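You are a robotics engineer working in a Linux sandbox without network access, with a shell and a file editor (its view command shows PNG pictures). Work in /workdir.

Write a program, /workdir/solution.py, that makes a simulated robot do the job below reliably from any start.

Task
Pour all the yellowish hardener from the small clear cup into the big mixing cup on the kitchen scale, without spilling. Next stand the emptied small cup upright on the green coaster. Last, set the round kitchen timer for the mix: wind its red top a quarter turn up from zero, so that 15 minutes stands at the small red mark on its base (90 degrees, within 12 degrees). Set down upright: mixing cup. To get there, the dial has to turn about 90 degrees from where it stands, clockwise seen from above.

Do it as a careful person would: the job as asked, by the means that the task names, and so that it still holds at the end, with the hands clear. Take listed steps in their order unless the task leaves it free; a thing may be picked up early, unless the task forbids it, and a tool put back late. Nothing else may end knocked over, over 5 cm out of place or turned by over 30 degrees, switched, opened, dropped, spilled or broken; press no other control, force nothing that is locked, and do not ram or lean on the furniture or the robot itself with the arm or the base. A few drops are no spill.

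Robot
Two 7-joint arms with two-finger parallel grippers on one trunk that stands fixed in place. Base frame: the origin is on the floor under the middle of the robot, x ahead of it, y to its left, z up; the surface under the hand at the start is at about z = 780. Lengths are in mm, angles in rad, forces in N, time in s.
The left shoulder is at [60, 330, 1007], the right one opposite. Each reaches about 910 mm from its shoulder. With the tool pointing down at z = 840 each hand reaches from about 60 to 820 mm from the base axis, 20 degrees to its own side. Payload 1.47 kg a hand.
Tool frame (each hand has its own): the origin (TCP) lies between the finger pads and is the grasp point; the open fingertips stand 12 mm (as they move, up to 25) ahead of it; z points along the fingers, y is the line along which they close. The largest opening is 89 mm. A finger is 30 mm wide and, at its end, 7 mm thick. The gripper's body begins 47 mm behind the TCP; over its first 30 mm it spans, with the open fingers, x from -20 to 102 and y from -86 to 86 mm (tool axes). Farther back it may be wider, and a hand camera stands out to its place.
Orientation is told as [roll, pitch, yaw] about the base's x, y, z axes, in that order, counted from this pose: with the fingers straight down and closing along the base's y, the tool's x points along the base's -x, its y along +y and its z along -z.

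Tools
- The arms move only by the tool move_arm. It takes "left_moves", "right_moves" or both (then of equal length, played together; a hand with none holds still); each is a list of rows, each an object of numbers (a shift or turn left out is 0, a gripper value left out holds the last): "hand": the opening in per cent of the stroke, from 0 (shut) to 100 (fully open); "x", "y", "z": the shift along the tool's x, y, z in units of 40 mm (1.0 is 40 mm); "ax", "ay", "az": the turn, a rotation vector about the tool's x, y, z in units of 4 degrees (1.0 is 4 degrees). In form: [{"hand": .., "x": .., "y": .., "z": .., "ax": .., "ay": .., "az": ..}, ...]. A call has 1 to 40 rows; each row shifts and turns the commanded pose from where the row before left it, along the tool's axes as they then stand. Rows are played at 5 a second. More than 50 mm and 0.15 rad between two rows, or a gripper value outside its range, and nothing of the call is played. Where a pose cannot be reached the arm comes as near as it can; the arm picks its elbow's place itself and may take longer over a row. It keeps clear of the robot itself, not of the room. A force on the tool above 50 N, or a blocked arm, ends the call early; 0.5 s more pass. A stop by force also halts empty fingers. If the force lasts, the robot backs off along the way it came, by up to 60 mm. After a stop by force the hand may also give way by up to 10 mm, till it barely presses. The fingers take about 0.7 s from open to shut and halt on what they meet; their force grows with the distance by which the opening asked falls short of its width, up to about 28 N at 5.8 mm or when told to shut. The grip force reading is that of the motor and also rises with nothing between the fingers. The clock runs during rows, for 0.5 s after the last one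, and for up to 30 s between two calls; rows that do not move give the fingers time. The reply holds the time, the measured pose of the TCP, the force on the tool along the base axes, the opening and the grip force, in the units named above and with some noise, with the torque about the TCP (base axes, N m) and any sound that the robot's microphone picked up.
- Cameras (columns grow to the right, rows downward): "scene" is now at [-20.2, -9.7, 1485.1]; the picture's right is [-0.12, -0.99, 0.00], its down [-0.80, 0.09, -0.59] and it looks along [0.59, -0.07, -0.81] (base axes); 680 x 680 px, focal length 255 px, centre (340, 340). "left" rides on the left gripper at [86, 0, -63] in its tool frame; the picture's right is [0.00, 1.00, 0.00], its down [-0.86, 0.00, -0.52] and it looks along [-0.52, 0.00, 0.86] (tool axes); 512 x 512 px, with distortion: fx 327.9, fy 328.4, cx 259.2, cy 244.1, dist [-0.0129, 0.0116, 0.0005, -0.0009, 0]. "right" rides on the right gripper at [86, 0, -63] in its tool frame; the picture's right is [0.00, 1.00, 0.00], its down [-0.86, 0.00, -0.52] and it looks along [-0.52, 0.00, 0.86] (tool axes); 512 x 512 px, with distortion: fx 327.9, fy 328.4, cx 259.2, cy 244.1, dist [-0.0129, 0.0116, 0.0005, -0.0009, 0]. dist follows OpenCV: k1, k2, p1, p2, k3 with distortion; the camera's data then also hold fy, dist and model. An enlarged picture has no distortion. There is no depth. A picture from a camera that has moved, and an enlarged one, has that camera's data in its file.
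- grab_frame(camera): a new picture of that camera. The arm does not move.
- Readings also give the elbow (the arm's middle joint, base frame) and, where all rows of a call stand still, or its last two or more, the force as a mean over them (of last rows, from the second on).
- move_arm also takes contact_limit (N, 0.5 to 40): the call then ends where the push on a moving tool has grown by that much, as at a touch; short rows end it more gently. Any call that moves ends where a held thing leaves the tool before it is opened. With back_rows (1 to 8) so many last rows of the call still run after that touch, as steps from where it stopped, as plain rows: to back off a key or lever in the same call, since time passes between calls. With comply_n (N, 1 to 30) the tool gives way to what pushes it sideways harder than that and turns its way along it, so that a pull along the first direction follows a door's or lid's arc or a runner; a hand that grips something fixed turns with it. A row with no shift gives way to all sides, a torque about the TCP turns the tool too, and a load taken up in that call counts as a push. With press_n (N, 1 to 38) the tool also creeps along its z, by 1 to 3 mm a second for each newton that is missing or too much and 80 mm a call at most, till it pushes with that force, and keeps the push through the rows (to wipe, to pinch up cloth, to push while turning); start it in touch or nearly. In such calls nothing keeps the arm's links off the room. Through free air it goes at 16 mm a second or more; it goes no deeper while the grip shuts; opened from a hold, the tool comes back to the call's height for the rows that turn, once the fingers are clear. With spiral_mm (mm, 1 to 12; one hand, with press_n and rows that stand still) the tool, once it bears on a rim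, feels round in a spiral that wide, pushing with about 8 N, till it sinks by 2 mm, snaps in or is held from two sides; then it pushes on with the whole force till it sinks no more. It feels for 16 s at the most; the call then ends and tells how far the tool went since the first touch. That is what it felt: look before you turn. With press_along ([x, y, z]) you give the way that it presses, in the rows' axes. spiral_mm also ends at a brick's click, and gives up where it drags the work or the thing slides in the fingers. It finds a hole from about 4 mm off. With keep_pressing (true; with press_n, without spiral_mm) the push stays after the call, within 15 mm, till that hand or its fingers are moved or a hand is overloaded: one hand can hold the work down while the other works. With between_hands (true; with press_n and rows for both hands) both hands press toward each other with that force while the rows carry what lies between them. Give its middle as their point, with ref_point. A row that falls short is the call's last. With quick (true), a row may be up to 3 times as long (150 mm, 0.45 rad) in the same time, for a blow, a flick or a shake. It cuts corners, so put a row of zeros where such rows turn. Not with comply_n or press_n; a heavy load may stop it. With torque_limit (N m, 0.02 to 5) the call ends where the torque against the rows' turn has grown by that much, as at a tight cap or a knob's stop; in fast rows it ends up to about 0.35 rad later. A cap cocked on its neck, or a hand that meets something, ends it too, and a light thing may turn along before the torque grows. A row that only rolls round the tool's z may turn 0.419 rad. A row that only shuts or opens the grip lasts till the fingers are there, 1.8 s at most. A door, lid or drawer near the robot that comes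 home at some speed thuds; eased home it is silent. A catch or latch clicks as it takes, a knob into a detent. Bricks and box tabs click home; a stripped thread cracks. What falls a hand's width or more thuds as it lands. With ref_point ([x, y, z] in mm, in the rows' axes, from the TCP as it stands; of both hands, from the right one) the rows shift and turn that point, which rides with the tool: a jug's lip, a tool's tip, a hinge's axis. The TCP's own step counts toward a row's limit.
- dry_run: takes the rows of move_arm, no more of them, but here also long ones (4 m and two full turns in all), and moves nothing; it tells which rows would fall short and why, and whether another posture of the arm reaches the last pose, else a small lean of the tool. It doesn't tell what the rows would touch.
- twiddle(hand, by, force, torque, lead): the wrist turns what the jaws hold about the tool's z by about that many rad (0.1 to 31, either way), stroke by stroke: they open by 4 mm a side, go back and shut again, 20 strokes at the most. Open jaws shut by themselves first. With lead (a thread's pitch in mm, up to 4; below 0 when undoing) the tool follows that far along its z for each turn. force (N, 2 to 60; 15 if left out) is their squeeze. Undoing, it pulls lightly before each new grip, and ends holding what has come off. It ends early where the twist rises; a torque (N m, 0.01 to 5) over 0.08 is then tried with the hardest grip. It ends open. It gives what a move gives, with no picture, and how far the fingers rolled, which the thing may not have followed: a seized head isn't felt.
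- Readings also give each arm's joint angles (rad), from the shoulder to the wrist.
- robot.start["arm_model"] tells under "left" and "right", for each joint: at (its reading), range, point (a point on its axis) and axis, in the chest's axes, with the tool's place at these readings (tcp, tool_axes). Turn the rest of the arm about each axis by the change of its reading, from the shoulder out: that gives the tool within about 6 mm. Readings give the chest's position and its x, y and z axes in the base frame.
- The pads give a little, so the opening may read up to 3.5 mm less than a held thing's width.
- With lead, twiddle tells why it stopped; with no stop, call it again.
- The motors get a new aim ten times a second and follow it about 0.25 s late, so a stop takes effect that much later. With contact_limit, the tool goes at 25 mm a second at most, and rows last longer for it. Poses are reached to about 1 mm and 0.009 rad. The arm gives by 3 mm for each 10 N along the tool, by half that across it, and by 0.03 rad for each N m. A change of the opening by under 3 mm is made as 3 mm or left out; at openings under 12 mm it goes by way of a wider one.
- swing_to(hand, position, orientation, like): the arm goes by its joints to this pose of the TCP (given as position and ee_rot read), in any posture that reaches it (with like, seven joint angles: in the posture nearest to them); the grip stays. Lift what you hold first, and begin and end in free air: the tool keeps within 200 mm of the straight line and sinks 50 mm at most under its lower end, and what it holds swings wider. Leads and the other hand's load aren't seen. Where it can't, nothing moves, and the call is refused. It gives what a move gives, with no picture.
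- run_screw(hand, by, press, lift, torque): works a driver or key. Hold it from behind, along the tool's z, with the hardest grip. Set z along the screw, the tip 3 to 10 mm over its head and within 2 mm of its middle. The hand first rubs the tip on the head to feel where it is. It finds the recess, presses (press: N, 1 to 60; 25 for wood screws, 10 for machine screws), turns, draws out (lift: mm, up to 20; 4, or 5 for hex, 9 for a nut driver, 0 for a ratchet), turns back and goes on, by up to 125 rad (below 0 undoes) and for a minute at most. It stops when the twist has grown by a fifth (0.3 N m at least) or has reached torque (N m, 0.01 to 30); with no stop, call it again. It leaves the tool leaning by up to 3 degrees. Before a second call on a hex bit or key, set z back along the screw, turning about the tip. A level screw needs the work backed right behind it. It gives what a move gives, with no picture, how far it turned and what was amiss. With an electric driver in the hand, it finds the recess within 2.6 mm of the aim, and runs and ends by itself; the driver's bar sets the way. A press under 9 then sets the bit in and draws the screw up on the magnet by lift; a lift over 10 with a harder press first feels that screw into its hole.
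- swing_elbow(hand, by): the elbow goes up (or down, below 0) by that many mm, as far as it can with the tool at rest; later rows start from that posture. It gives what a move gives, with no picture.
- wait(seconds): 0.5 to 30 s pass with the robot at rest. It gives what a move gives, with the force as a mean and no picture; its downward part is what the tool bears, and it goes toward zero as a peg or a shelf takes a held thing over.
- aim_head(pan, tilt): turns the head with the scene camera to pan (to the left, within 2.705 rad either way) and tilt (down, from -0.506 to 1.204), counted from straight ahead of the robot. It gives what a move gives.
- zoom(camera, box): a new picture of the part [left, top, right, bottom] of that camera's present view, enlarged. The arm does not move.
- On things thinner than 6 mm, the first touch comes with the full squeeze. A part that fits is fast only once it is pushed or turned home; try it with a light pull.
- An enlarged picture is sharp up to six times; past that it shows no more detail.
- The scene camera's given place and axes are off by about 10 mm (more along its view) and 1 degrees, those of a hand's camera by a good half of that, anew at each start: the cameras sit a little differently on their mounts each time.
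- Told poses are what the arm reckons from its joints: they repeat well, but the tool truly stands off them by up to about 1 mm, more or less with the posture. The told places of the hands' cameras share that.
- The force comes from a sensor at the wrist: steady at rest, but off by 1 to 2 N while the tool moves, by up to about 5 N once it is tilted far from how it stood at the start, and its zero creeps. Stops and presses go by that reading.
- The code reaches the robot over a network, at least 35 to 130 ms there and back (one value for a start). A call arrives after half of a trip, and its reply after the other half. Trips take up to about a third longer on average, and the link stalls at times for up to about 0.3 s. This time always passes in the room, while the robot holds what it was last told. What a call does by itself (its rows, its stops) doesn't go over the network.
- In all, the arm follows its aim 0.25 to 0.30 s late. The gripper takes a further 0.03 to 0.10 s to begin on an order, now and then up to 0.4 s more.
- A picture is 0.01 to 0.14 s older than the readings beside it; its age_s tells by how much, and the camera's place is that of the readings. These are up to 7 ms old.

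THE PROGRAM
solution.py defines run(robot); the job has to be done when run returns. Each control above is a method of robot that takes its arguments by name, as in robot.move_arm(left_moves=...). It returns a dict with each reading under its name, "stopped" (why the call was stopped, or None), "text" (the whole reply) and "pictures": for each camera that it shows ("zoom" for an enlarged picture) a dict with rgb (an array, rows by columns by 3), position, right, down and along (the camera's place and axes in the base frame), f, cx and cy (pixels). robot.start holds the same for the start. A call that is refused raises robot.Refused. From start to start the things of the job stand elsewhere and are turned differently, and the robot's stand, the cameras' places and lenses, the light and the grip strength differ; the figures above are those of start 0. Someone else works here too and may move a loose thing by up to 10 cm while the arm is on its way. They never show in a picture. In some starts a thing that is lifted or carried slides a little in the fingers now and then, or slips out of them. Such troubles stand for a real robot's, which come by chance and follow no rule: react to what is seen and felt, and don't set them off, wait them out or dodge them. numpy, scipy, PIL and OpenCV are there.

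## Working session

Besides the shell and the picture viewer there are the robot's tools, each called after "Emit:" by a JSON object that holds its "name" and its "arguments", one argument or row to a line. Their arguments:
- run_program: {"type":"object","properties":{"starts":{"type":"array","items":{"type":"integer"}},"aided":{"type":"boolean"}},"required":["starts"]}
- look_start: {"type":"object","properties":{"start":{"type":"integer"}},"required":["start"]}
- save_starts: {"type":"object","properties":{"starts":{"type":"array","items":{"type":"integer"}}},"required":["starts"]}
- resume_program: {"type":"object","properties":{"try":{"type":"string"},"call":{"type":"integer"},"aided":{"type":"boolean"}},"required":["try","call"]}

Start 0 reads:
t: 0.0
left_position: [361.2, 150.5, 1213.5]
left_ee_rot: [0.0, 0.0, 0.0]
left_ft_force: [0.0, 0.0, 0.0]
left_moment: [0.0, 0.0, 0.0]
left_width: 88.8
left_grasp_force: 0.0
left_joint angles: [0.984, -0.332, -0.323, 1.632, -0.106, 1.822, -2.491]
left_elbow: [46.9, 379.0, 1299.9]
right_position: [303.9, -100.4, 1296.3]
right_ee_rot: [0.0, 0.0, 0.0]
right_ft_force: [0.0, 0.0, 0.0]
right_moment: [0.0, 0.0, 0.0]
right_width: 88.8
right_grasp_force: 0.1
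right_joint angles: [0.728, -0.173, 0.021, 1.22, 0.003, 2.094, -2.391]
right_elbow: [60.1, -328.0, 1305.1]
chest position: [-0.2, 0.0, 1007.0]
chest axes: [[1.0, -0.0002, 0.0], [0.0002, 1.0, 0.0], [0.0, 0.0, 1.0]]
head pan, tilt: [-0.117, 0.937]
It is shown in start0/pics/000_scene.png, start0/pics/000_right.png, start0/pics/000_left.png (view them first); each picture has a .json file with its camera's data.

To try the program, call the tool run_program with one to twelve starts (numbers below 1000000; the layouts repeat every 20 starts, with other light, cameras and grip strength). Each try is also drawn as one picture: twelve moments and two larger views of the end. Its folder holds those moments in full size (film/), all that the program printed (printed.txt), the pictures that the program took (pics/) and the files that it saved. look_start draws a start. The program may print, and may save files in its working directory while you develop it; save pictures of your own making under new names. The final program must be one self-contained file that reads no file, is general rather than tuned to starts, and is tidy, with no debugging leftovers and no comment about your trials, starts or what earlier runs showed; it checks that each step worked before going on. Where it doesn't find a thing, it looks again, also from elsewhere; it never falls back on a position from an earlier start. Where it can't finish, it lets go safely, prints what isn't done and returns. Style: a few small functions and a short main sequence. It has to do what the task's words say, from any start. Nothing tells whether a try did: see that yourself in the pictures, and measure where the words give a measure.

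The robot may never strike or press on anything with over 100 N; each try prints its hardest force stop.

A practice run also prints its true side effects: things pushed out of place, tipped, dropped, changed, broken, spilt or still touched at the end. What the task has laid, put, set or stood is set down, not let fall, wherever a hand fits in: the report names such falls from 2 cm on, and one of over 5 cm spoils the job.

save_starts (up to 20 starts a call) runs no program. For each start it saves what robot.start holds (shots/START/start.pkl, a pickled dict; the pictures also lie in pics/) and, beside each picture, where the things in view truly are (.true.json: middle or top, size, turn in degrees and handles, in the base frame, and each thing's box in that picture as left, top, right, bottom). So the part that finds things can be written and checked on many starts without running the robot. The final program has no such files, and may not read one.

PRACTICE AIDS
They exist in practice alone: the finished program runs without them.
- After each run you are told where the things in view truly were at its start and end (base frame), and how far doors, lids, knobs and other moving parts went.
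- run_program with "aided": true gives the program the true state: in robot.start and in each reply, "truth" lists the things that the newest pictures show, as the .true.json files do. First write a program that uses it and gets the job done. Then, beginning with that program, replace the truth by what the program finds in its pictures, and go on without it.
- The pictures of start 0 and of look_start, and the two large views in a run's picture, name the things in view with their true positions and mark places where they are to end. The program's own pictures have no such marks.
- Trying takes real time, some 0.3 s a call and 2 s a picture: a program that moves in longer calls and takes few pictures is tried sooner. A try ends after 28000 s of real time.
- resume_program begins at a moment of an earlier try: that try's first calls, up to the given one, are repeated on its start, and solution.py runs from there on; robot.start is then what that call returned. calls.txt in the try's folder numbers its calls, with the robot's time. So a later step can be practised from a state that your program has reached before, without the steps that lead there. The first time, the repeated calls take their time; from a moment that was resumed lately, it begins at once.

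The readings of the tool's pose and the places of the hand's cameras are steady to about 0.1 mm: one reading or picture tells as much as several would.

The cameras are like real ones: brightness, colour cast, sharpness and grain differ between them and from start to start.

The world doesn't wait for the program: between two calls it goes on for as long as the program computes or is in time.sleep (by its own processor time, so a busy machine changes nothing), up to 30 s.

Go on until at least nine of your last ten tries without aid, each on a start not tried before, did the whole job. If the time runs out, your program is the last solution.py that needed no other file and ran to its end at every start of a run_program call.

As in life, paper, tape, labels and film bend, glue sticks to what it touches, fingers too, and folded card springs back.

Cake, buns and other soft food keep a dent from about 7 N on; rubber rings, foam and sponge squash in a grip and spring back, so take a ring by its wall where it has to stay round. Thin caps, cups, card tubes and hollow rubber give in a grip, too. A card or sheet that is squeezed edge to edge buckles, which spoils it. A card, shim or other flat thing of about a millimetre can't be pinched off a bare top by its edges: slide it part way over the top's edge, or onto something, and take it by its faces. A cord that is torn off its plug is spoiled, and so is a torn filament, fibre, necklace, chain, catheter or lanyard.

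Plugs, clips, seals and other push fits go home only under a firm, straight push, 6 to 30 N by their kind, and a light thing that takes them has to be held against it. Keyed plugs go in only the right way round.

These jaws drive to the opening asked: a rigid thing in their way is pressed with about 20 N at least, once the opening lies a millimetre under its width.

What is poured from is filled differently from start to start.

```bash
cd /workdir; ls -laR . | head -50; cat start0/pics/*.json; nproc; free -g; python3 -c "import cv2, scipy, numpy; print(cv2.__version__, scipy.__version__, numpy.__version__)"; pip list 2>/dev/null
```

```text
.:
total 16
drwxr-xr-x  4 agent agent 4096 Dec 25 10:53 .
drwxr-xr-x 22 root  root  4096 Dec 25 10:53 ..
drwxr-xr-x  2 agent agent 4096 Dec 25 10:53 pics
drwxr-xr-x  3 agent agent 4096 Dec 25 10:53 start0

./pics:
total 8
drwxr-xr-x 2 agent agent 4096 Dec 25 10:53 .
drwxr-xr-x 4 agent agent 4096 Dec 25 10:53 ..

./start0:
total 12
drwxr-xr-x 3 agent agent 4096 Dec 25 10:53 .
drwxr-xr-x 4 agent agent 4096 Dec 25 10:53 ..
drwxr-xr-x 2 agent agent 4096 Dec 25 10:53 pics

./start0/pics:
total 1436
drwxr-xr-x 2 agent agent   4096 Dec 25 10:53 .
drwxr-xr-x 3 agent agent   4096 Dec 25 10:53 ..
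-rw-r--r-- 1 agent agent    269 Jan  1  1970 000_left.json
-rw-r--r-- 1 agent agent 406168 Jan  1  1970 000_left.png
-rw-r--r-- 1 agent agent    274 Jan  1  1970 000_right.json
-rw-r--r-- 1 agent agent 408489 Jan  1  1970 000_right.png
-rw-r--r-- 1 agent agent    196 Jan  1  1970 000_scene.json
-rw-r--r-- 1 agent agent 630779 Jan  1  1970 000_scene.png
{"position": [276.4, 150.8, 1276.5], "right": [0.0003, 1.0, -0.0008], "down": [0.856, 0.0001, 0.517], "along": [0.517, -0.0008, -0.856], "f": 327.9, "cx": 259.2, "cy": 244.1, "fy": 328.4, "dist": [-0.0129, 0.0116, 0.0005, -0.0009, 0], "model": "radial", "age_s": 0.027}{"position": [217.7, -100.6, 1359.6], "right": [-0.0008, 1.0, -0.0001], "down": [0.8559, 0.0007, 0.5171], "along": [0.5171, 0.0004, -0.8559], "f": 327.9, "cx": 259.2, "cy": 244.1, "fy": 328.4, "dist": [-0.0129, 0.0116, 0.0005, -0.0009, 0], "model": "radial", "age_s": 0.042}{"position": [-20.2, -9.7, 1485.1], "right": [-0.1175, -0.9931, 0.0], "down": [-0.8005, 0.0947, -0.5918], "along": [0.5877, -0.0696, -0.8061], "f": 254.7, "cx": 340.0, "cy": 340.0, "age_s": 0.046}2
               total        used        free      shared  buff/cache   available
Mem:               3           0           3           0           0           3
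Swap:              0           0           0
4.12.0 1.16.1 2.3.5
```

View /workdir/start0/pics/000_scene.png

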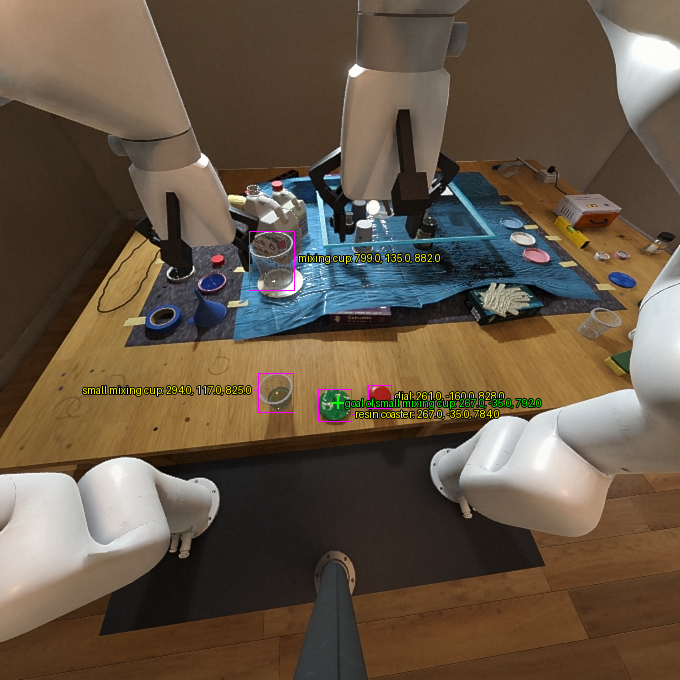

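View /workdir/start0/pics/000_right.png

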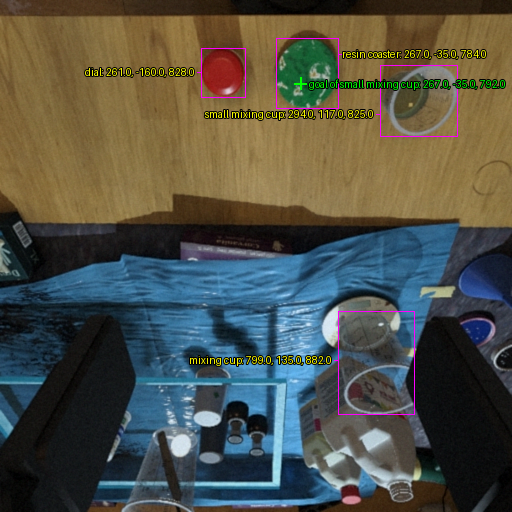

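View /workdir/start0/pics/000_left.png

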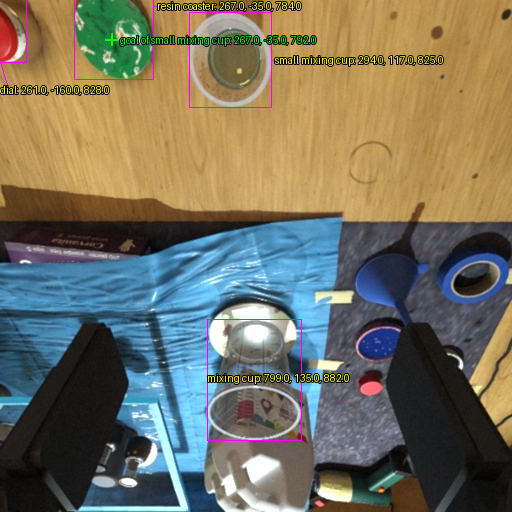

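Emit:
{"name": "save_starts", "arguments": {
  "starts": [0,1,2,3,4,5,6,7,8,9,10,11,12,13,14,15,16,17,18,19]
}}

```text
shots/0: start.pkl, pics/000_scene.true.json, pics/000_right.true.json, pics/000_left.true.json
shots/1: start.pkl, pics/000_scene.true.json, pics/000_right.true.json, pics/000_left.true.json
shots/2: start.pkl, pics/000_scene.true.json, pics/000_right.true.json, pics/000_left.true.json
shots/3: start.pkl, pics/000_scene.true.json, pics/000_right.true.json, pics/000_left.true.json
shots/4: start.pkl, pics/000_scene.true.json, pics/000_right.true.json, pics/000_left.true.json
shots/5: start.pkl, pics/000_scene.true.json, pics/000_right.true.json, pics/000_left.true.json
shots/6: start.pkl, pics/000_scene.true.json, pics/000_right.true.json, pics/000_left.true.json
shots/7: start.pkl, pics/000_scene.true.json, pics/000_right.true.json, pics/000_left.true.json
shots/8: start.pkl, pics/000_scene.true.json, pics/000_right.true.json, pics/000_left.true.json
shots/9: start.pkl, pics/000_scene.true.json, pics/000_right.true.json, pics/000_left.true.json
shots/10: start.pkl, pics/000_scene.true.json, pics/000_right.true.json, pics/000_left.true.json
shots/11: start.pkl, pics/000_scene.true.json, pics/000_right.true.json, pics/000_left.true.json
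shots/12: start.pkl, pics/000_scene.true.json, pics/000_right.true.json, pics/000_left.true.json
shots/13: start.pkl, pics/000_scene.true.json, pics/000_right.true.json, pics/000_left.true.json
shots/14: start.pkl, pics/000_scene.true.json, pics/000_right.true.json, pics/000_left.true.json
shots/15: start.pkl, pics/000_scene.true.json, pics/000_right.true.json, pics/000_left.true.json
shots/16: start.pkl, pics/000_scene.true.json, pics/000_right.true.json, pics/000_left.true.json
shots/17: start.pkl, pics/000_scene.true.json, pics/000_right.true.json, pics/000_left.true.json
shots/18: start.pkl, pics/000_scene.true.json, pics/000_right.true.json, pics/000_left.true.json
shots/19: start.pkl, pics/000_scene.true.json, pics/000_right.true.json, pics/000_left.true.json
```

```bash
cd /workdir; ls shots/0 shots/0/pics; cat shots/0/pics/000_scene.true.json; echo; python3 -c "
import pickle, pprint
s=pickle.load(open('shots/0/start.pkl','rb'))
for k,v in s.items():
    if k=='pictures':
        for c,p in v.items(): print(c,{a:(b if a!='rgb' else b.shape) for a,b in p.items()})
    else: print(k, type(v)); pprint.pprint(v,width=200)
"
```

```text
shots/0:
pics
start.pkl

shots/0/pics:
000_left.json
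000_left.png
000_left.true.json
000_right.json
000_right.png
000_right.true.json
000_scene.json
000_scene.png
000_scene.true.json
{"time_s": 0.0, "things": [{"name": "small mixing cup", "centre": [294.0, 117.0, 825.0], "size": [80.0, 78.0, 90.0], "yaw": -168.0, "tilt": 0, "foot_top_z": [780.0, 870.0], "box": [258, 373, 293, 412]}, {"name": "mixing cup", "centre": [799.0, 135.0, 882.0], "size": [146.0, 142.0, 163.0], "yaw": 75.0, "tilt": 0, "foot_top_z": [800.0, 964.0], "box": [249, 231, 294, 290]}, {"name": "resin coaster", "centre": [267.0, -35.0, 784.0], "size": [96.0, 96.0, 9.0], "yaw": 167.0, "tilt": 0, "foot_top_z": [780.0, 789.0], "box": [318, 389, 351, 421]}, {"name": "dial", "centre": [261.0, -160.0, 828.0], "moves": "turns", "axis": [0.0, 0.0, -1.0], "pivot": [261.0, -160.0, 819.0], "now": 0.0, "shut_open": [0.0, 355.0], "box": [368, 385, 391, 408]}]}
stopped <class 'NoneType'>
None
text <class 'str'>
('t: 0.0\n'
 'left_position: [361.2, 150.5, 1213.5]\n'
 'left_ee_rot: [0.0, 0.0, 0.0]\n'
 'left_ft_force: [0.0, 0.0, 0.0]\n'
 'left_moment: [0.0, 0.0, 0.0]\n'
 'left_width: 88.8\n'
 'left_grasp_force: 0.0\n'
 'left_joint angles: [0.984, -0.332, -0.323, 1.632, -0.106, 1.822, -2.491]\n'
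 'left_elbow: [46.9, 379.0, 1299.9]\n'
 'right_position: [303.9, -100.4, 1296.3]\n'
 'right_ee_rot: [0.0, 0.0, 0.0]\n'
 'right_ft_force: [0.0, 0.0, 0.0]\n'
 'right_moment: [0.0, 0.0, 0.0]\n'
 'right_width: 88.8\n'
 'right_grasp_force: 0.1\n'
 'right_joint angles: [0.728, -0.173, 0.021, 1.22, 0.003, 2.094, -2.391]\n'
 'right_elbow: [60.1, -328.0, 1305.1]\n'
 'chest position: [-0.2, 0.0, 1007.0]\n'
 'chest axes: [[1.0, -0.0002, 0.0], [0.0002, 1.0, 0.0], [0.0, 0.0, 1.0]]\n'
 'head pan, tilt: [-0.117, 0.937]')
t <class 'float'>
0.0
left_position <class 'list'>
[361.2, 150.5, 1213.5]
left_ee_rot <class 'list'>
[0.0, 0.0, 0.0]
left_ft_force <class 'list'>
[0.0, 0.0, 0.0]
left_moment <class 'list'>
[0.0, 0.0, 0.0]
left_width <class 'float'>
88.8
left_grasp_force <class 'float'>
0.0
left_joint angles <class 'list'>
[0.984, -0.332, -0.323, 1.632, -0.106, 1.822, -2.491]
left_elbow <class 'list'>
[46.9, 379.0, 1299.9]
right_position <class 'list'>
[303.9, -100.4, 1296.3]
right_ee_rot <class 'list'>
[0.0, 0.0, 0.0]
right_ft_force <class 'list'>
[0.0, 0.0, 0.0]
right_moment <class 'list'>
[0.0, 0.0, 0.0]
right_width <class 'float'>
88.8
right_grasp_force <class 'float'>
0.1
right_joint angles <class 'list'>
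[0.728, -0.173, 0.021, 1.22, 0.003, 2.094, -2.391]
right_elbow <class 'list'>
[60.1, -328.0, 1305.1]
chest position <class 'list'>
[-0.2, 0.0, 1007.0]
chest axes <class 'list'>
[[1.0, -0.0002, 0.0], [0.0002, 1.0, 0.0], [0.0, 0.0, 1.0]]
head pan, tilt <class 'list'>
[-0.117, 0.937]
scene {'position': array([ -20.2,   -9.7, 1485.1]), 'right': array([-0.1175, -0.9931,  0.    ]), 'down': array([-0.8005,  0.0947, -0.5918]), 'along': array([ 0.5877, -0.0696, -0.8061]), 'f': 254.7, 'cx': 340.0, 'cy': 340.0, 'age_s': 0.046, 'rgb': (680, 680, 3)}
right {'position': array([ 217.7, -100.6, 1359.6]), 'right': array([-8.e-04,  1.e+00, -1.e-04]), 'down': array([8.559e-01, 7.000e-04, 5.171e-01]), 'along': array([ 5.171e-01,  4.000e-04, -8.559e-01]), 'f': 327.9, 'cx': 259.2, 'cy': 244.1, 'fy': 328.4, 'dist': array([-0.0129,  0.0116,  0.0005, -0.0009,  0.    ]), 'model': 'radial', 'age_s': 0.042, 'rgb': (512, 512, 3)}
left {'position': array([ 276.4,  150.8, 1276.5]), 'right': array([ 3.e-04,  1.e+00, -8.e-04]), 'down': array([8.56e-01, 1.00e-04, 5.17e-01]), 'along': array([ 5.17e-01, -8.00e-04, -8.56e-01]), 'f': 327.9, 'cx': 259.2, 'cy': 244.1, 'fy': 328.4, 'dist': array([-0.0129,  0.0116,  0.0005, -0.0009,  0.    ]), 'model': 'radial', 'age_s': 0.027, 'rgb': (512, 512, 3)}
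arm_model <class 'dict'>
{'left': {'at': [0.98402, -0.33074, -0.32271, 1.63223, -0.10629, 1.82282, -2.49093],
          'axis': [[0.0, 0.0, -1.0], [0.8327, 0.5537, 0.0], [0.1798, -0.2705, -0.9458], [0.6237, 0.7749, -0.103], [-0.7703, 0.5868, -0.2494], [0.6061, 0.7954, -0.0002], [0.0001, 0.0002, 1.0]],
          'point': [[60.0, 330.0, 0.0], [60.0, 330.0, 0.0], [7.3, 409.2, 277.1], [47.3, 379.2, 293.3], [300.8, 196.5, 453.3], [300.8, 196.5, 453.3], [361.2, 150.4, 356.3]],
          'range': [[-3.05433, 3.05433], [-2.02458, 2.05949], [-3.05433, 3.05433], [-0.05236, 3.15905], [-3.05433, 3.05433], [-1.65806, 3.10669], [-3.05433, 3.05433]],
          'slides': [False, False, False, False, False, False, False],
          'tcp': [361.2, 150.3, 206.5],
          'tool_axes': [[-1.0, 0.0005, 0.0001], [0.0005, 1.0, -0.0002], [-0.0001, -0.0002, -1.0]]},
 'right': {'at': [0.7278, -0.17349, 0.02094, 1.22051, 0.00419, 2.09422, -2.39162],
           'axis': [[0.0, 0.0, 1.0], [-0.6652, 0.7467, 0.0], [-0.1289, -0.1149, 0.985], [-0.6805, 0.7327, -0.0036], [0.6332, 0.5906, 0.5002], [-0.6821, 0.7313, 0.0], [0.0002, 0.0002, -1.0]],
           'point': [[60.0, -330.0, 0.0], [60.0, -330.0, 0.0], [22.2, -363.7, 288.6], [60.1, -328.4, 297.7], [248.4, -152.4, 536.1], [248.4, -152.4, 536.1], [304.0, -100.5, 439.1]],
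           'range': [[-3.05433, 3.05433], [-2.02458, 2.05949], [-3.05433, 3.05433], [-0.05236, 3.15905], [-3.05433, 3.05433], [-1.65806, 3.10669], [-3.05433, 3.05433]],
           'slides': [False, False, False, False, False, False, False],
           'tcp': [304.0, -100.5, 289.3],
           'tool_axes': [[-1.0, -0.0006, -0.0002], [-0.0006, 1.0, 0.0002], [0.0002, 0.0002, -1.0]]}}
```

```bash
cd /workdir; python3 -c "
import pickle, json
for i in range(20):
    s=pickle.load(open(f'shots/{i}/start.pkl','rb'))
    t=json.load(open(f'shots/{i}/pics/000_scene.true.json'))
    print(i, s['left_position'], s['left_ee_rot'], s['right_position'], s['right_ee_rot'], s['chest position'], s['head pan, tilt'], s['pictures']['scene']['position'], s['pictures']['scene']['f'], s['pictures']['left']['f'])
    for th in t['things']:
        print('    ', th['name'], th['centre'], th.get('size'), th.get('yaw'), th.get('foot_top_z'), th.get('pivot'), th.get('now'))
"
python3 -c "
from PIL import Image
for k in range(0,20,4):
    im=Image.new('RGB',(1360,1360))
    for j in range(4):
        im.paste(Image.open(f'/workdir/shots/{k+j}/pics/000_scene.png'),((j%2)*680,(j//2)*680))
    im.save(f'/tmp/m{k}.png')
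"
```

```text
0 [361.2, 150.5, 1213.5] [0.0, 0.0, 0.0] [303.9, -100.4, 1296.3] [0.0, 0.0, 0.0] [-0.2, 0.0, 1007.0] [-0.117, 0.937] [ -20.2   -9.7 1485.1] 254.7 327.9
     small mixing cup [294.0, 117.0, 825.0] [80.0, 78.0, 90.0] -168.0 [780.0, 870.0] None None
     mixing cup [799.0, 135.0, 882.0] [146.0, 142.0, 163.0] 75.0 [800.0, 964.0] None None
     resin coaster [267.0, -35.0, 784.0] [96.0, 96.0, 9.0] 167.0 [780.0, 789.0] None None
     dial [261.0, -160.0, 828.0] None None None [261.0, -160.0, 819.0] 0.0
1 [371.3, 123.6, 1212.8] [0.0, 0.002, 0.0] [338.9, -195.6, 1279.2] [0.0, -0.002, 0.0] [-0.0, -0.0, 1006.9] [-0.274, 0.75] [ -11.6  -25.4 1501.5] 258.3 327.9
     small mixing cup [387.0, 174.0, 825.0] [80.0, 78.0, 90.0] 49.0 [780.0, 870.0] None None
     mixing cup [799.0, 85.0, 882.0] [146.0, 142.0, 163.0] 75.0 [800.0, 964.0] None None
     resin coaster [425.0, -77.0, 784.0] [96.0, 96.0, 9.0] -141.0 [780.0, 789.0] None None
     dial [236.0, -281.0, 828.0] None None None [236.0, -281.0, 819.0] 0.0
2 [232.5, 220.8, 1324.1] [0.0, -0.002, 0.002] [318.6, -28.8, 1213.0] [0.0, 0.0, 0.002] [0.2, -0.0, 1007.2] [0.422, 0.871] [ -22.8   35.7 1490.7] 332.1 327.9
     small mixing cup [224.0, 263.0, 825.0] [80.0, 78.0, 90.0] -83.0 [780.0, 870.0] None None
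     mixing cup [799.0, 135.0, 882.0] [146.0, 142.0, 163.0] 75.0 [800.0, 964.0] None None
     resin coaster [331.0, 113.0, 784.0] [96.0, 96.0, 9.0] 107.0 [780.0, 789.0] None None
     dial [427.0, -5.0, 828.0] None None None [427.0, -5.0, 819.0] 0.0
     kitchen timer [427.0, -5.0, 797.0] [62.0, 62.0, 34.0] 96.0 [780.0, 814.0] None None
3 [346.1, 183.3, 1243.4] [0.0, 0.0, 0.0] [317.8, -42.3, 1212.9] [0.0, 0.002, 0.0] [-0.0, 0.2, 1007.1] [-0.065, 0.777] [  -9.8   -6.  1499.1] 290.8 327.9
     small mixing cup [452.0, 260.0, 825.0] [80.0, 78.0, 90.0] -3.0 [780.0, 870.0] None None
     mixing cup [849.0, 135.0, 882.0] [146.0, 142.0, 163.0] 75.0 [800.0, 964.0] None None
     resin coaster [302.0, 238.0, 784.0] [96.0, 96.0, 9.0] 98.0 [780.0, 789.0] None None
     dial [342.0, -302.0, 828.0] None None None [342.0, -302.0, 819.0] 0.0
4 [375.9, 109.8, 1213.5] [0.0, 0.0, -0.002] [277.4, -160.4, 1302.4] [0.002, 0.0, -0.004] [-0.0, 0.0, 1006.9] [-0.304, 0.815] [ -15.8  -27.1 1495.7] 314.8 327.9
     small mixing cup [463.0, 24.0, 825.0] [80.0, 78.0, 90.0] -43.0 [780.0, 870.0] None None
     mixing cup [849.0, 85.0, 882.0] [146.0, 142.0, 163.0] 75.0 [800.0, 964.0] None None
     resin coaster [314.0, -20.0, 784.0] [96.0, 96.0, 9.0] -149.0 [780.0, 789.0] None None
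     dial [374.0, -427.0, 828.0] None None None [374.0, -427.0, 819.0] 0.0
5 [341.7, 191.7, 1240.0] [0.0, 0.0, 0.0] [360.4, -155.2, 1213.6] [0.0, 0.0, -0.003] [-0.0, 0.0, 1007.1] [-0.288, 0.867] [ -18.5  -24.7 1491. ] 257.8 327.9
     small mixing cup [423.0, 158.0, 825.0] [80.0, 78.0, 90.0] -161.0 [780.0, 870.0] None None
     mixing cup [799.0, 85.0, 882.0] [146.0, 142.0, 163.0] 75.0 [800.0, 964.0] None None
     resin coaster [234.0, 184.0, 784.0] [96.0, 96.0, 9.0] 180.0 [780.0, 789.0] None None
     dial [283.0, -405.0, 828.0] None None None [283.0, -405.0, 819.0] 0.0
6 [345.1, 185.3, 1237.1] [0.0, 0.0, 0.0] [386.8, -64.0, 1214.2] [0.0, -0.002, -0.002] [0.1, -0.1, 1006.8] [0.136, 0.824] [ -13.1   12.2 1494.9] 283.1 327.9
     small mixing cup [267.0, 199.0, 825.0] [80.0, 78.0, 90.0] -33.0 [780.0, 870.0] None None
     mixing cup [799.0, 185.0, 882.0] [146.0, 142.0, 163.0] 75.0 [800.0, 964.0] None None
     resin coaster [312.0, 54.0, 784.0] [96.0, 96.0, 9.0] 168.0 [780.0, 789.0] None None
     dial [340.0, -153.0, 828.0] None None None [340.0, -153.0, 819.0] 0.0
     kitchen timer [340.0, -153.0, 797.0] [62.0, 62.0, 34.0] -154.0 [780.0, 814.0] None None
7 [349.0, 177.9, 1270.9] [0.0, 0.0, 0.0] [297.7, -118.9, 1305.4] [0.0, 0.0, 0.0] [-0.1, 0.0, 1007.0] [0.028, 0.876] [ -15.6    2.4 1490.3] 300.3 327.9
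     small mixing cup [223.0, 207.0, 825.0] [80.0, 78.0, 90.0] -1.0 [780.0, 870.0] None None
     mixing cup [799.0, 135.0, 882.0] [146.0, 142.0, 163.0] 75.0 [800.0, 964.0] None None
     resin coaster [255.0, -90.0, 784.0] [96.0, 96.0, 9.0] -40.0 [780.0, 789.0] None None
     dial [393.0, -126.0, 828.0] None None None [393.0, -126.0, 819.0] 0.0
8 [363.8, 144.4, 1213.4] [0.0, 0.0, 0.0] [362.2, -148.6, 1213.4] [0.0, 0.001, 0.0] [-0.0, 0.1, 1007.0] [-0.185, 0.792] [ -12.   -16.9 1497.7] 291.7 327.9
     small mixing cup [394.0, 91.0, 825.0] [80.0, 78.0, 90.0] 2.0 [780.0, 870.0] None None
     mixing cup [849.0, 135.0, 882.0] [146.0, 142.0, 163.0] 75.0 [800.0, 964.0] None None
     resin coaster [288.0, -52.0, 784.0] [96.0, 96.0, 9.0] 90.0 [780.0, 789.0] None None
     dial [438.0, -171.0, 828.0] None None None [438.0, -171.0, 819.0] 0.0
     kitchen timer [438.0, -171.0, 797.0] [62.0, 62.0, 34.0] -45.0 [780.0, 814.0] None None
9 [378.6, 100.2, 1213.4] [0.0, 0.0, 0.0] [367.3, -134.3, 1213.6] [0.0, 0.0, 0.0] [-0.0, 0.1, 1007.0] [-0.094, 0.859] [ -14.8   -8.3 1491.7] 325.0 327.9
     small mixing cup [313.0, 132.0, 825.0] [80.0, 78.0, 90.0] -83.0 [780.0, 870.0] None None
     mixing cup [849.0, 85.0, 882.0] [146.0, 142.0, 163.0] 75.0 [800.0, 964.0] None None
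     resin coaster [311.0, -31.0, 784.0] [96.0, 96.0, 9.0] -14.0 [780.0, 789.0] None None
     dial [487.0, -282.0, 828.0] None None None [487.0, -282.0, 819.0] 0.0
10 [366.0, 139.0, 1213.4] [0.0, 0.0, 0.0] [299.2, -115.3, 1304.5] [0.0, 0.0, -0.002] [0.0, -0.0, 1007.0] [0.07, 0.86] [ -14.7    6.  1491.6] 319.4 327.9
     small mixing cup [435.0, 175.0, 825.0] [80.0, 78.0, 90.0] 173.0 [780.0, 870.0] None None
     mixing cup [799.0, 85.0, 882.0] [146.0, 142.0, 163.0] 75.0 [800.0, 964.0] None None
     resin coaster [291.0, 84.0, 784.0] [96.0, 96.0, 9.0] 64.0 [780.0, 789.0] None None
     dial [400.0, -258.0, 828.0] None None None [400.0, -258.0, 819.0] 0.0
11 [346.9, 181.8, 1213.4] [0.001, -0.002, -0.002] [373.7, -115.4, 1213.7] [0.0, 0.0, 0.002] [-0.1, -0.2, 1007.0] [0.033, 0.84] [ -13.3    2.9 1493.4] 352.4 327.9
     small mixing cup [277.0, 240.0, 825.0] [80.0, 78.0, 90.0] -134.0 [780.0, 870.0] None None
     mixing cup [799.0, 135.0, 882.0] [146.0, 142.0, 163.0] 75.0 [800.0, 964.0] None None
     resin coaster [331.0, 9.0, 784.0] [96.0, 96.0, 9.0] -143.0 [780.0, 789.0] None None
     dial [304.0, -245.0, 828.0] None None None [304.0, -245.0, 819.0] 0.0
     kitchen timer [304.0, -245.0, 797.0] [62.0, 62.0, 34.0] -123.0 [780.0, 814.0] None None
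12 [349.7, 175.8, 1264.8] [0.0, 0.0, 0.0] [350.1, -175.9, 1213.5] [0.0, 0.0, 0.0] [-0.2, -0.0, 1007.0] [-0.033, 0.789] [ -10.3   -3.  1498.1] 285.8 327.9
     small mixing cup [497.0, 18.0, 825.0] [80.0, 78.0, 90.0] 122.0 [780.0, 870.0] None None
     mixing cup [849.0, 135.0, 882.0] [146.0, 142.0, 163.0] 75.0 [800.0, 964.0] None None
     resin coaster [348.0, 23.0, 784.0] [96.0, 96.0, 9.0] -144.0 [780.0, 789.0] None None
     dial [332.0, -226.0, 828.0] None None None [332.0, -226.0, 819.0] 0.0
     kitchen timer [332.0, -226.0, 797.0] [62.0, 62.0, 34.0] -50.0 [780.0, 814.0] None None
13 [278.5, 158.0, 1321.3] [0.002, 0.002, -0.002] [301.5, -108.8, 1258.0] [0.0, 0.002, -0.002] [-0.2, -0.1, 1007.1] [-0.065, 0.848] [ -13.9   -5.6 1492.7] 298.6 327.9
     small mixing cup [374.0, 223.0, 825.0] [80.0, 78.0, 90.0] 131.0 [780.0, 870.0] None None
     mixing cup [849.0, 135.0, 882.0] [146.0, 142.0, 163.0] 75.0 [800.0, 964.0] None None
     resin coaster [355.0, -55.0, 784.0] [96.0, 96.0, 9.0] 51.0 [780.0, 789.0] None None
     dial [360.0, -253.0, 828.0] None None None [360.0, -253.0, 819.0] 0.0
14 [336.1, 202.8, 1280.3] [0.0, -0.002, 0.002] [310.2, -80.6, 1266.7] [0.002, 0.0, -0.002] [-0.0, -0.1, 1006.7] [0.148, 0.895] [ -17.7   12.6 1488.6] 262.4 327.9
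     small mixing cup [294.0, 164.0, 825.0] [80.0, 78.0, 90.0] -72.0 [780.0, 870.0] None None
     mixing cup [799.0, 135.0, 882.0] [146.0, 142.0, 163.0] 75.0 [800.0, 964.0] None None
     resin coaster [439.0, -33.0, 784.0] [96.0, 96.0, 9.0] -124.0 [780.0, 789.0] None None
     dial [304.0, -99.0, 828.0] None None None [304.0, -99.0, 819.0] 0.0
15 [317.5, 228.9, 1255.3] [0.0, 0.0, 0.0] [304.8, -98.7, 1298.3] [0.0, 0.0, 0.0] [0.0, 0.1, 1007.0] [0.358, 0.873] [ -20.9   30.4 1490.5] 259.3 327.9
     small mixing cup [284.0, 247.0, 825.0] [80.0, 78.0, 90.0] -116.0 [780.0, 870.0] None None
     mixing cup [799.0, 135.0, 882.0] [146.0, 142.0, 163.0] 75.0 [800.0, 964.0] None None
     resin coaster [397.0, 25.0, 784.0] [96.0, 96.0, 9.0] -55.0 [780.0, 789.0] None None
     dial [311.0, -99.0, 828.0] None None None [311.0, -99.0, 819.0] 0.0
16 [253.0, 196.0, 1308.8] [0.0, 0.0, -0.002] [314.2, -62.9, 1245.0] [0.003, 0.0, -0.002] [0.1, -0.1, 1007.0] [0.36, 0.794] [ -16.4   32.2 1497.6] 299.7 327.9
     small mixing cup [359.0, 275.0, 825.0] [80.0, 78.0, 90.0] -66.0 [780.0, 870.0] None None
     mixing cup [799.0, 185.0, 882.0] [146.0, 142.0, 163.0] 75.0 [800.0, 964.0] None None
     resin coaster [367.0, 13.0, 784.0] [96.0, 96.0, 9.0] -166.0 [780.0, 789.0] None None
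     dial [322.0, -120.0, 828.0] None None None [322.0, -120.0, 819.0] 0.0
17 [310.0, 80.8, 1248.5] [0.0, 0.0, -0.001] [288.3, -139.9, 1305.2] [0.0, 0.0, 0.0] [-0.0, 0.0, 1006.9] [-0.183, 0.934] [ -20.9  -15.1 1485.4] 278.1 327.9
     small mixing cup [236.0, 82.0, 825.0] [80.0, 78.0, 90.0] -101.0 [780.0, 870.0] None None
     mixing cup [799.0, 85.0, 882.0] [146.0, 142.0, 163.0] 75.0 [800.0, 964.0] None None
     resin coaster [261.0, -56.0, 784.0] [96.0, 96.0, 9.0] -173.0 [780.0, 789.0] None None
     dial [263.0, -331.0, 828.0] None None None [263.0, -331.0, 819.0] 0.0
18 [310.7, 239.1, 1262.5] [0.0, 0.0, 0.002] [387.8, -53.6, 1247.7] [0.0, 0.0, 0.0] [0.0, -0.0, 1006.9] [0.168, 0.841] [ -14.6   14.8 1493.3] 346.9 327.9
     small mixing cup [375.0, 300.0, 825.0] [80.0, 78.0, 90.0] -63.0 [780.0, 870.0] None None
     mixing cup [799.0, 185.0, 882.0] [146.0, 142.0, 163.0] 75.0 [800.0, 964.0] None None
     resin coaster [283.0, 144.0, 784.0] [96.0, 96.0, 9.0] -130.0 [780.0, 789.0] None None
     dial [419.0, -177.0, 828.0] None None None [419.0, -177.0, 819.0] 0.0
19 [313.3, 67.5, 1238.0] [0.0, -0.002, 0.0] [314.0, -234.1, 1266.4] [-0.002, 0.0, -0.004] [-0.1, 0.0, 1007.1] [-0.185, 0.787] [ -11.7  -16.8 1498.2] 325.3 327.9
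     small mixing cup [339.0, 175.0, 825.0] [80.0, 78.0, 90.0] -151.0 [780.0, 870.0] None None
     mixing cup [799.0, 85.0, 882.0] [146.0, 142.0, 163.0] 75.0 [800.0, 964.0] None None
     resin coaster [378.0, -126.0, 784.0] [96.0, 96.0, 9.0] -140.0 [780.0, 789.0] None None
     dial [361.0, -398.0, 828.0] None None None [361.0, -398.0, 819.0] 0.0
```

View /tmp/m0.png

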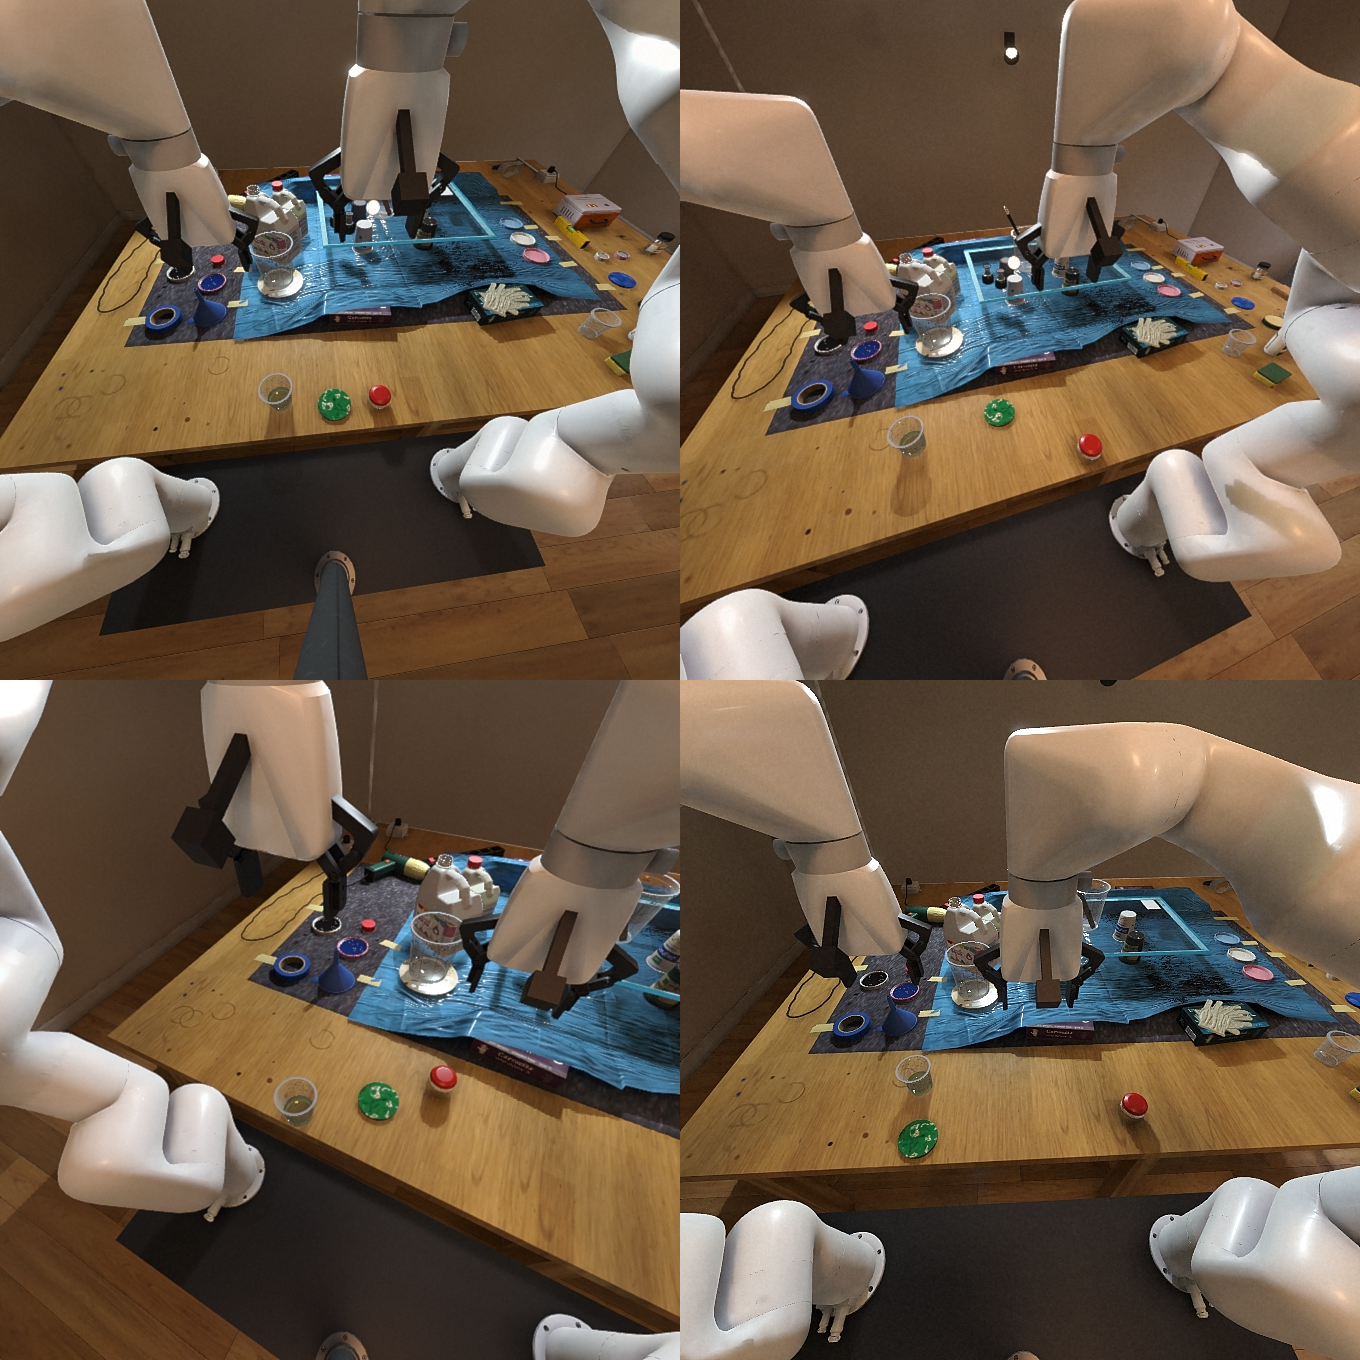

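View /tmp/m4.png

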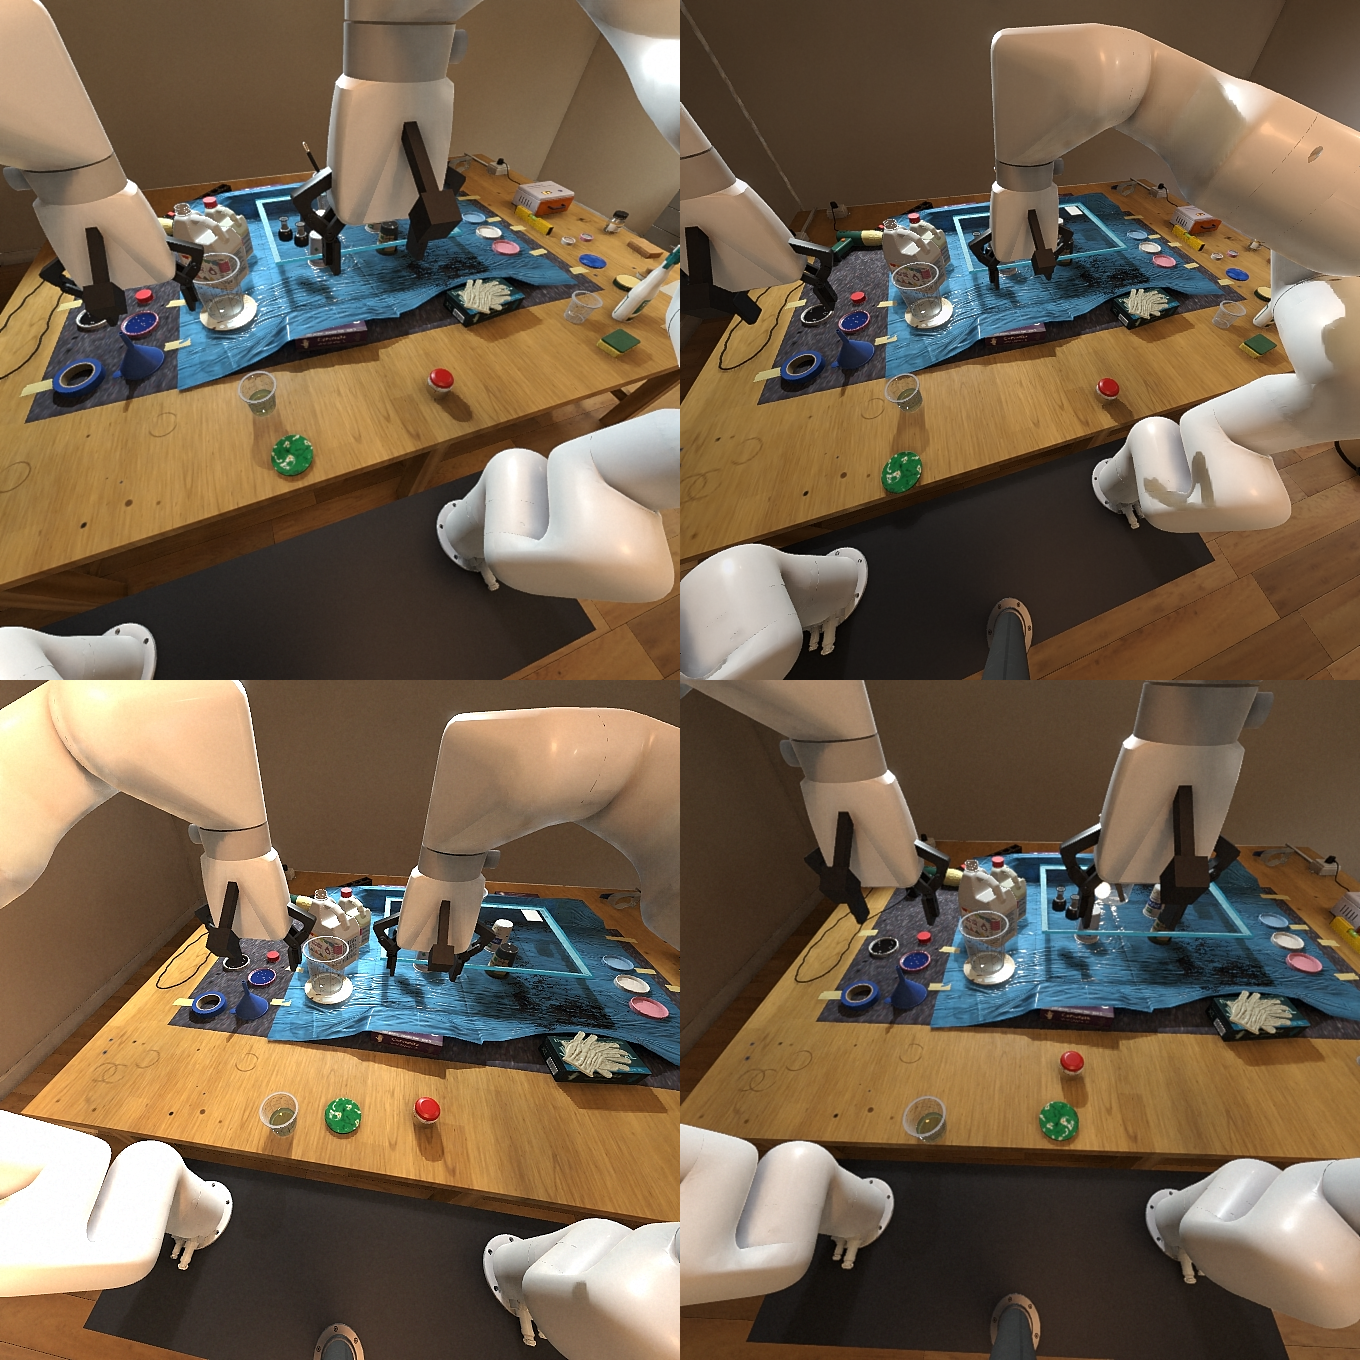

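```bash
mkdir -p /workdir/dev; cd /workdir; cat > dev/lib.py <<'EOF'
import numpy as np, cv2
from scipy.spatial.transform import Rotation as Rot
R0 = np.diag([-1.0, 1.0, -1.0])
UP = np.array([0, 0, 1.0])
def rpy2R(rpy): return Rot.from_euler('xyz', rpy).as_matrix() @ R0
def R2rpy(R): return Rot.from_matrix(R @ R0).as_euler('xyz')
def rot(axis, ang): return Rot.from_rotvec(np.asarray(axis, float) / np.linalg.norm(axis) * ang).as_matrix()
def side_R(az, dip):
    a = np.array([np.cos(az), np.sin(az), 0])
    z = a * np.cos(dip) - UP * np.sin(dip)
    x = a * np.sin(dip) + UP * np.cos(dip)
    return np.column_stack([x, np.cross(z, x), z])
def pose(r, hand): return np.array(r[hand + '_position']), rpy2R(r[hand + '_ee_rot'])
def rows_to(p, R, poses, step=30., turn=0.12):
    rows = []
    for q, Q in poses:
        rv = Rot.from_matrix(R.T @ Q).as_rotvec()
        n = max(1, int(np.ceil(max(np.linalg.norm(q - p) / step, np.linalg.norm(rv) / turn))))
        for i in range(n):
            d = R.T @ (q - p) / (n - i)
            a = np.degrees(rv / n) / 4
            rows.append(dict(x=d[0] / 40, y=d[1] / 40, z=d[2] / 40, ax=a[0], ay=a[1], az=a[2]))
            p = p + R @ d; R = R @ Rot.from_rotvec(rv / n).as_matrix()
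    return [{k: float(v) for k, v in r.items()} for r in rows]
def project(pic, P):
    d = np.asarray(P, float) - pic['position']
    z = d @ pic['along']; x = d @ pic['right'] / z; y = d @ pic['down'] / z
    if 'dist' in pic:
        k1, k2, p1, p2, k3 = pic['dist']; r2 = x * x + y * y; g = 1 + k1 * r2 + k2 * r2 ** 2 + k3 * r2 ** 3
        x, y = x * g + 2 * p1 * x * y + p2 * (r2 + 2 * x * x), y * g + p1 * (r2 + 2 * y * y) + 2 * p2 * x * y
    return np.stack([pic['cx'] + pic['f'] * x, pic['cy'] + pic.get('fy', pic['f']) * y], -1)
EOF
cat > dev/tour.py <<'EOF'
import pickle
def run(robot):
    S = {'r': robot.start}
    def go(hand, poses, **kw):
        p, R = pose(S['r'], hand)
        rows = rows_to(p, R, poses, 40, 0.14)
        for i in range(0, len(rows), 40):
            S['r'] = robot.move_arm(**{hand + '_moves': rows[i:i + 40]}, **kw)
        p, R = pose(S['r'], hand)
        print('go', hand, np.round(p - poses[-1][0], 1), np.round(np.degrees(Rot.from_matrix(R @ poses[-1][1].T).as_rotvec()), 2), S['r']['stopped'], S['r'][hand + '_joint angles'], list(S['r'].get('pictures', {})))
    def zoom(cam, P, half):
        pic = robot.grab_frame(camera=cam)['pictures'][cam]
        u = project(pic, P); h = half * pic['f'] / np.linalg.norm(P - pic['position'])
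        try:
            r = robot.zoom(camera=cam, box=[int(u[0] - h), int(u[1] - h), int(u[0] + h), int(u[1] + h)])
            print({k: (v if k != 'rgb' else v.shape) for k, v in r['pictures']['zoom'].items()})
        except robot.Refused as e: print('refused', e)
    T = {t['name']: np.array(t['centre']) for t in robot.start['truth']} if isinstance(robot.start['truth'], list) else None
    print(robot.start['truth'])
    cup, big, dial, co = T['small mixing cup'], T['mixing cup'], T['dial'], T['resin coaster']
    for P, h in [(cup, 80), (big, 150), (dial, 60)]: zoom('scene', P, h)
    zoom('left', cup, 70); zoom('left', big, 130); zoom('right', dial, 60)
    go('right', [(dial + [0, 0, 120], R0)])
    print(S['r']['text'])
    zoom('right', dial, 60)
    go('right', [(dial + [-60, 0, 70], rot([0, 1, 0], -0.5) @ R0)])
    zoom('right', dial, 60)
    go('right', [(dial + [0, -100, 300], R0)])
    p, R = pose(S['r'], 'left')
    go('left', [(np.array([450, 200, 1100.]), rot(UP, 1.57) @ R0)])
    go('left', [(np.array([450, 200, 1100.]), rot(UP, 2.8) @ R0)])
    go('left', [(np.array([650, 180, 1050.]), side_R(-0.3, 0.3))])
    zoom('left', big, 130)
    r = robot.dry_run(left_moves=[dict(z=10)])
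    print(r)
    print(S['r']['text'])
EOF
cat dev/lib.py dev/tour.py > solution.py
```

```text
(no output)
```

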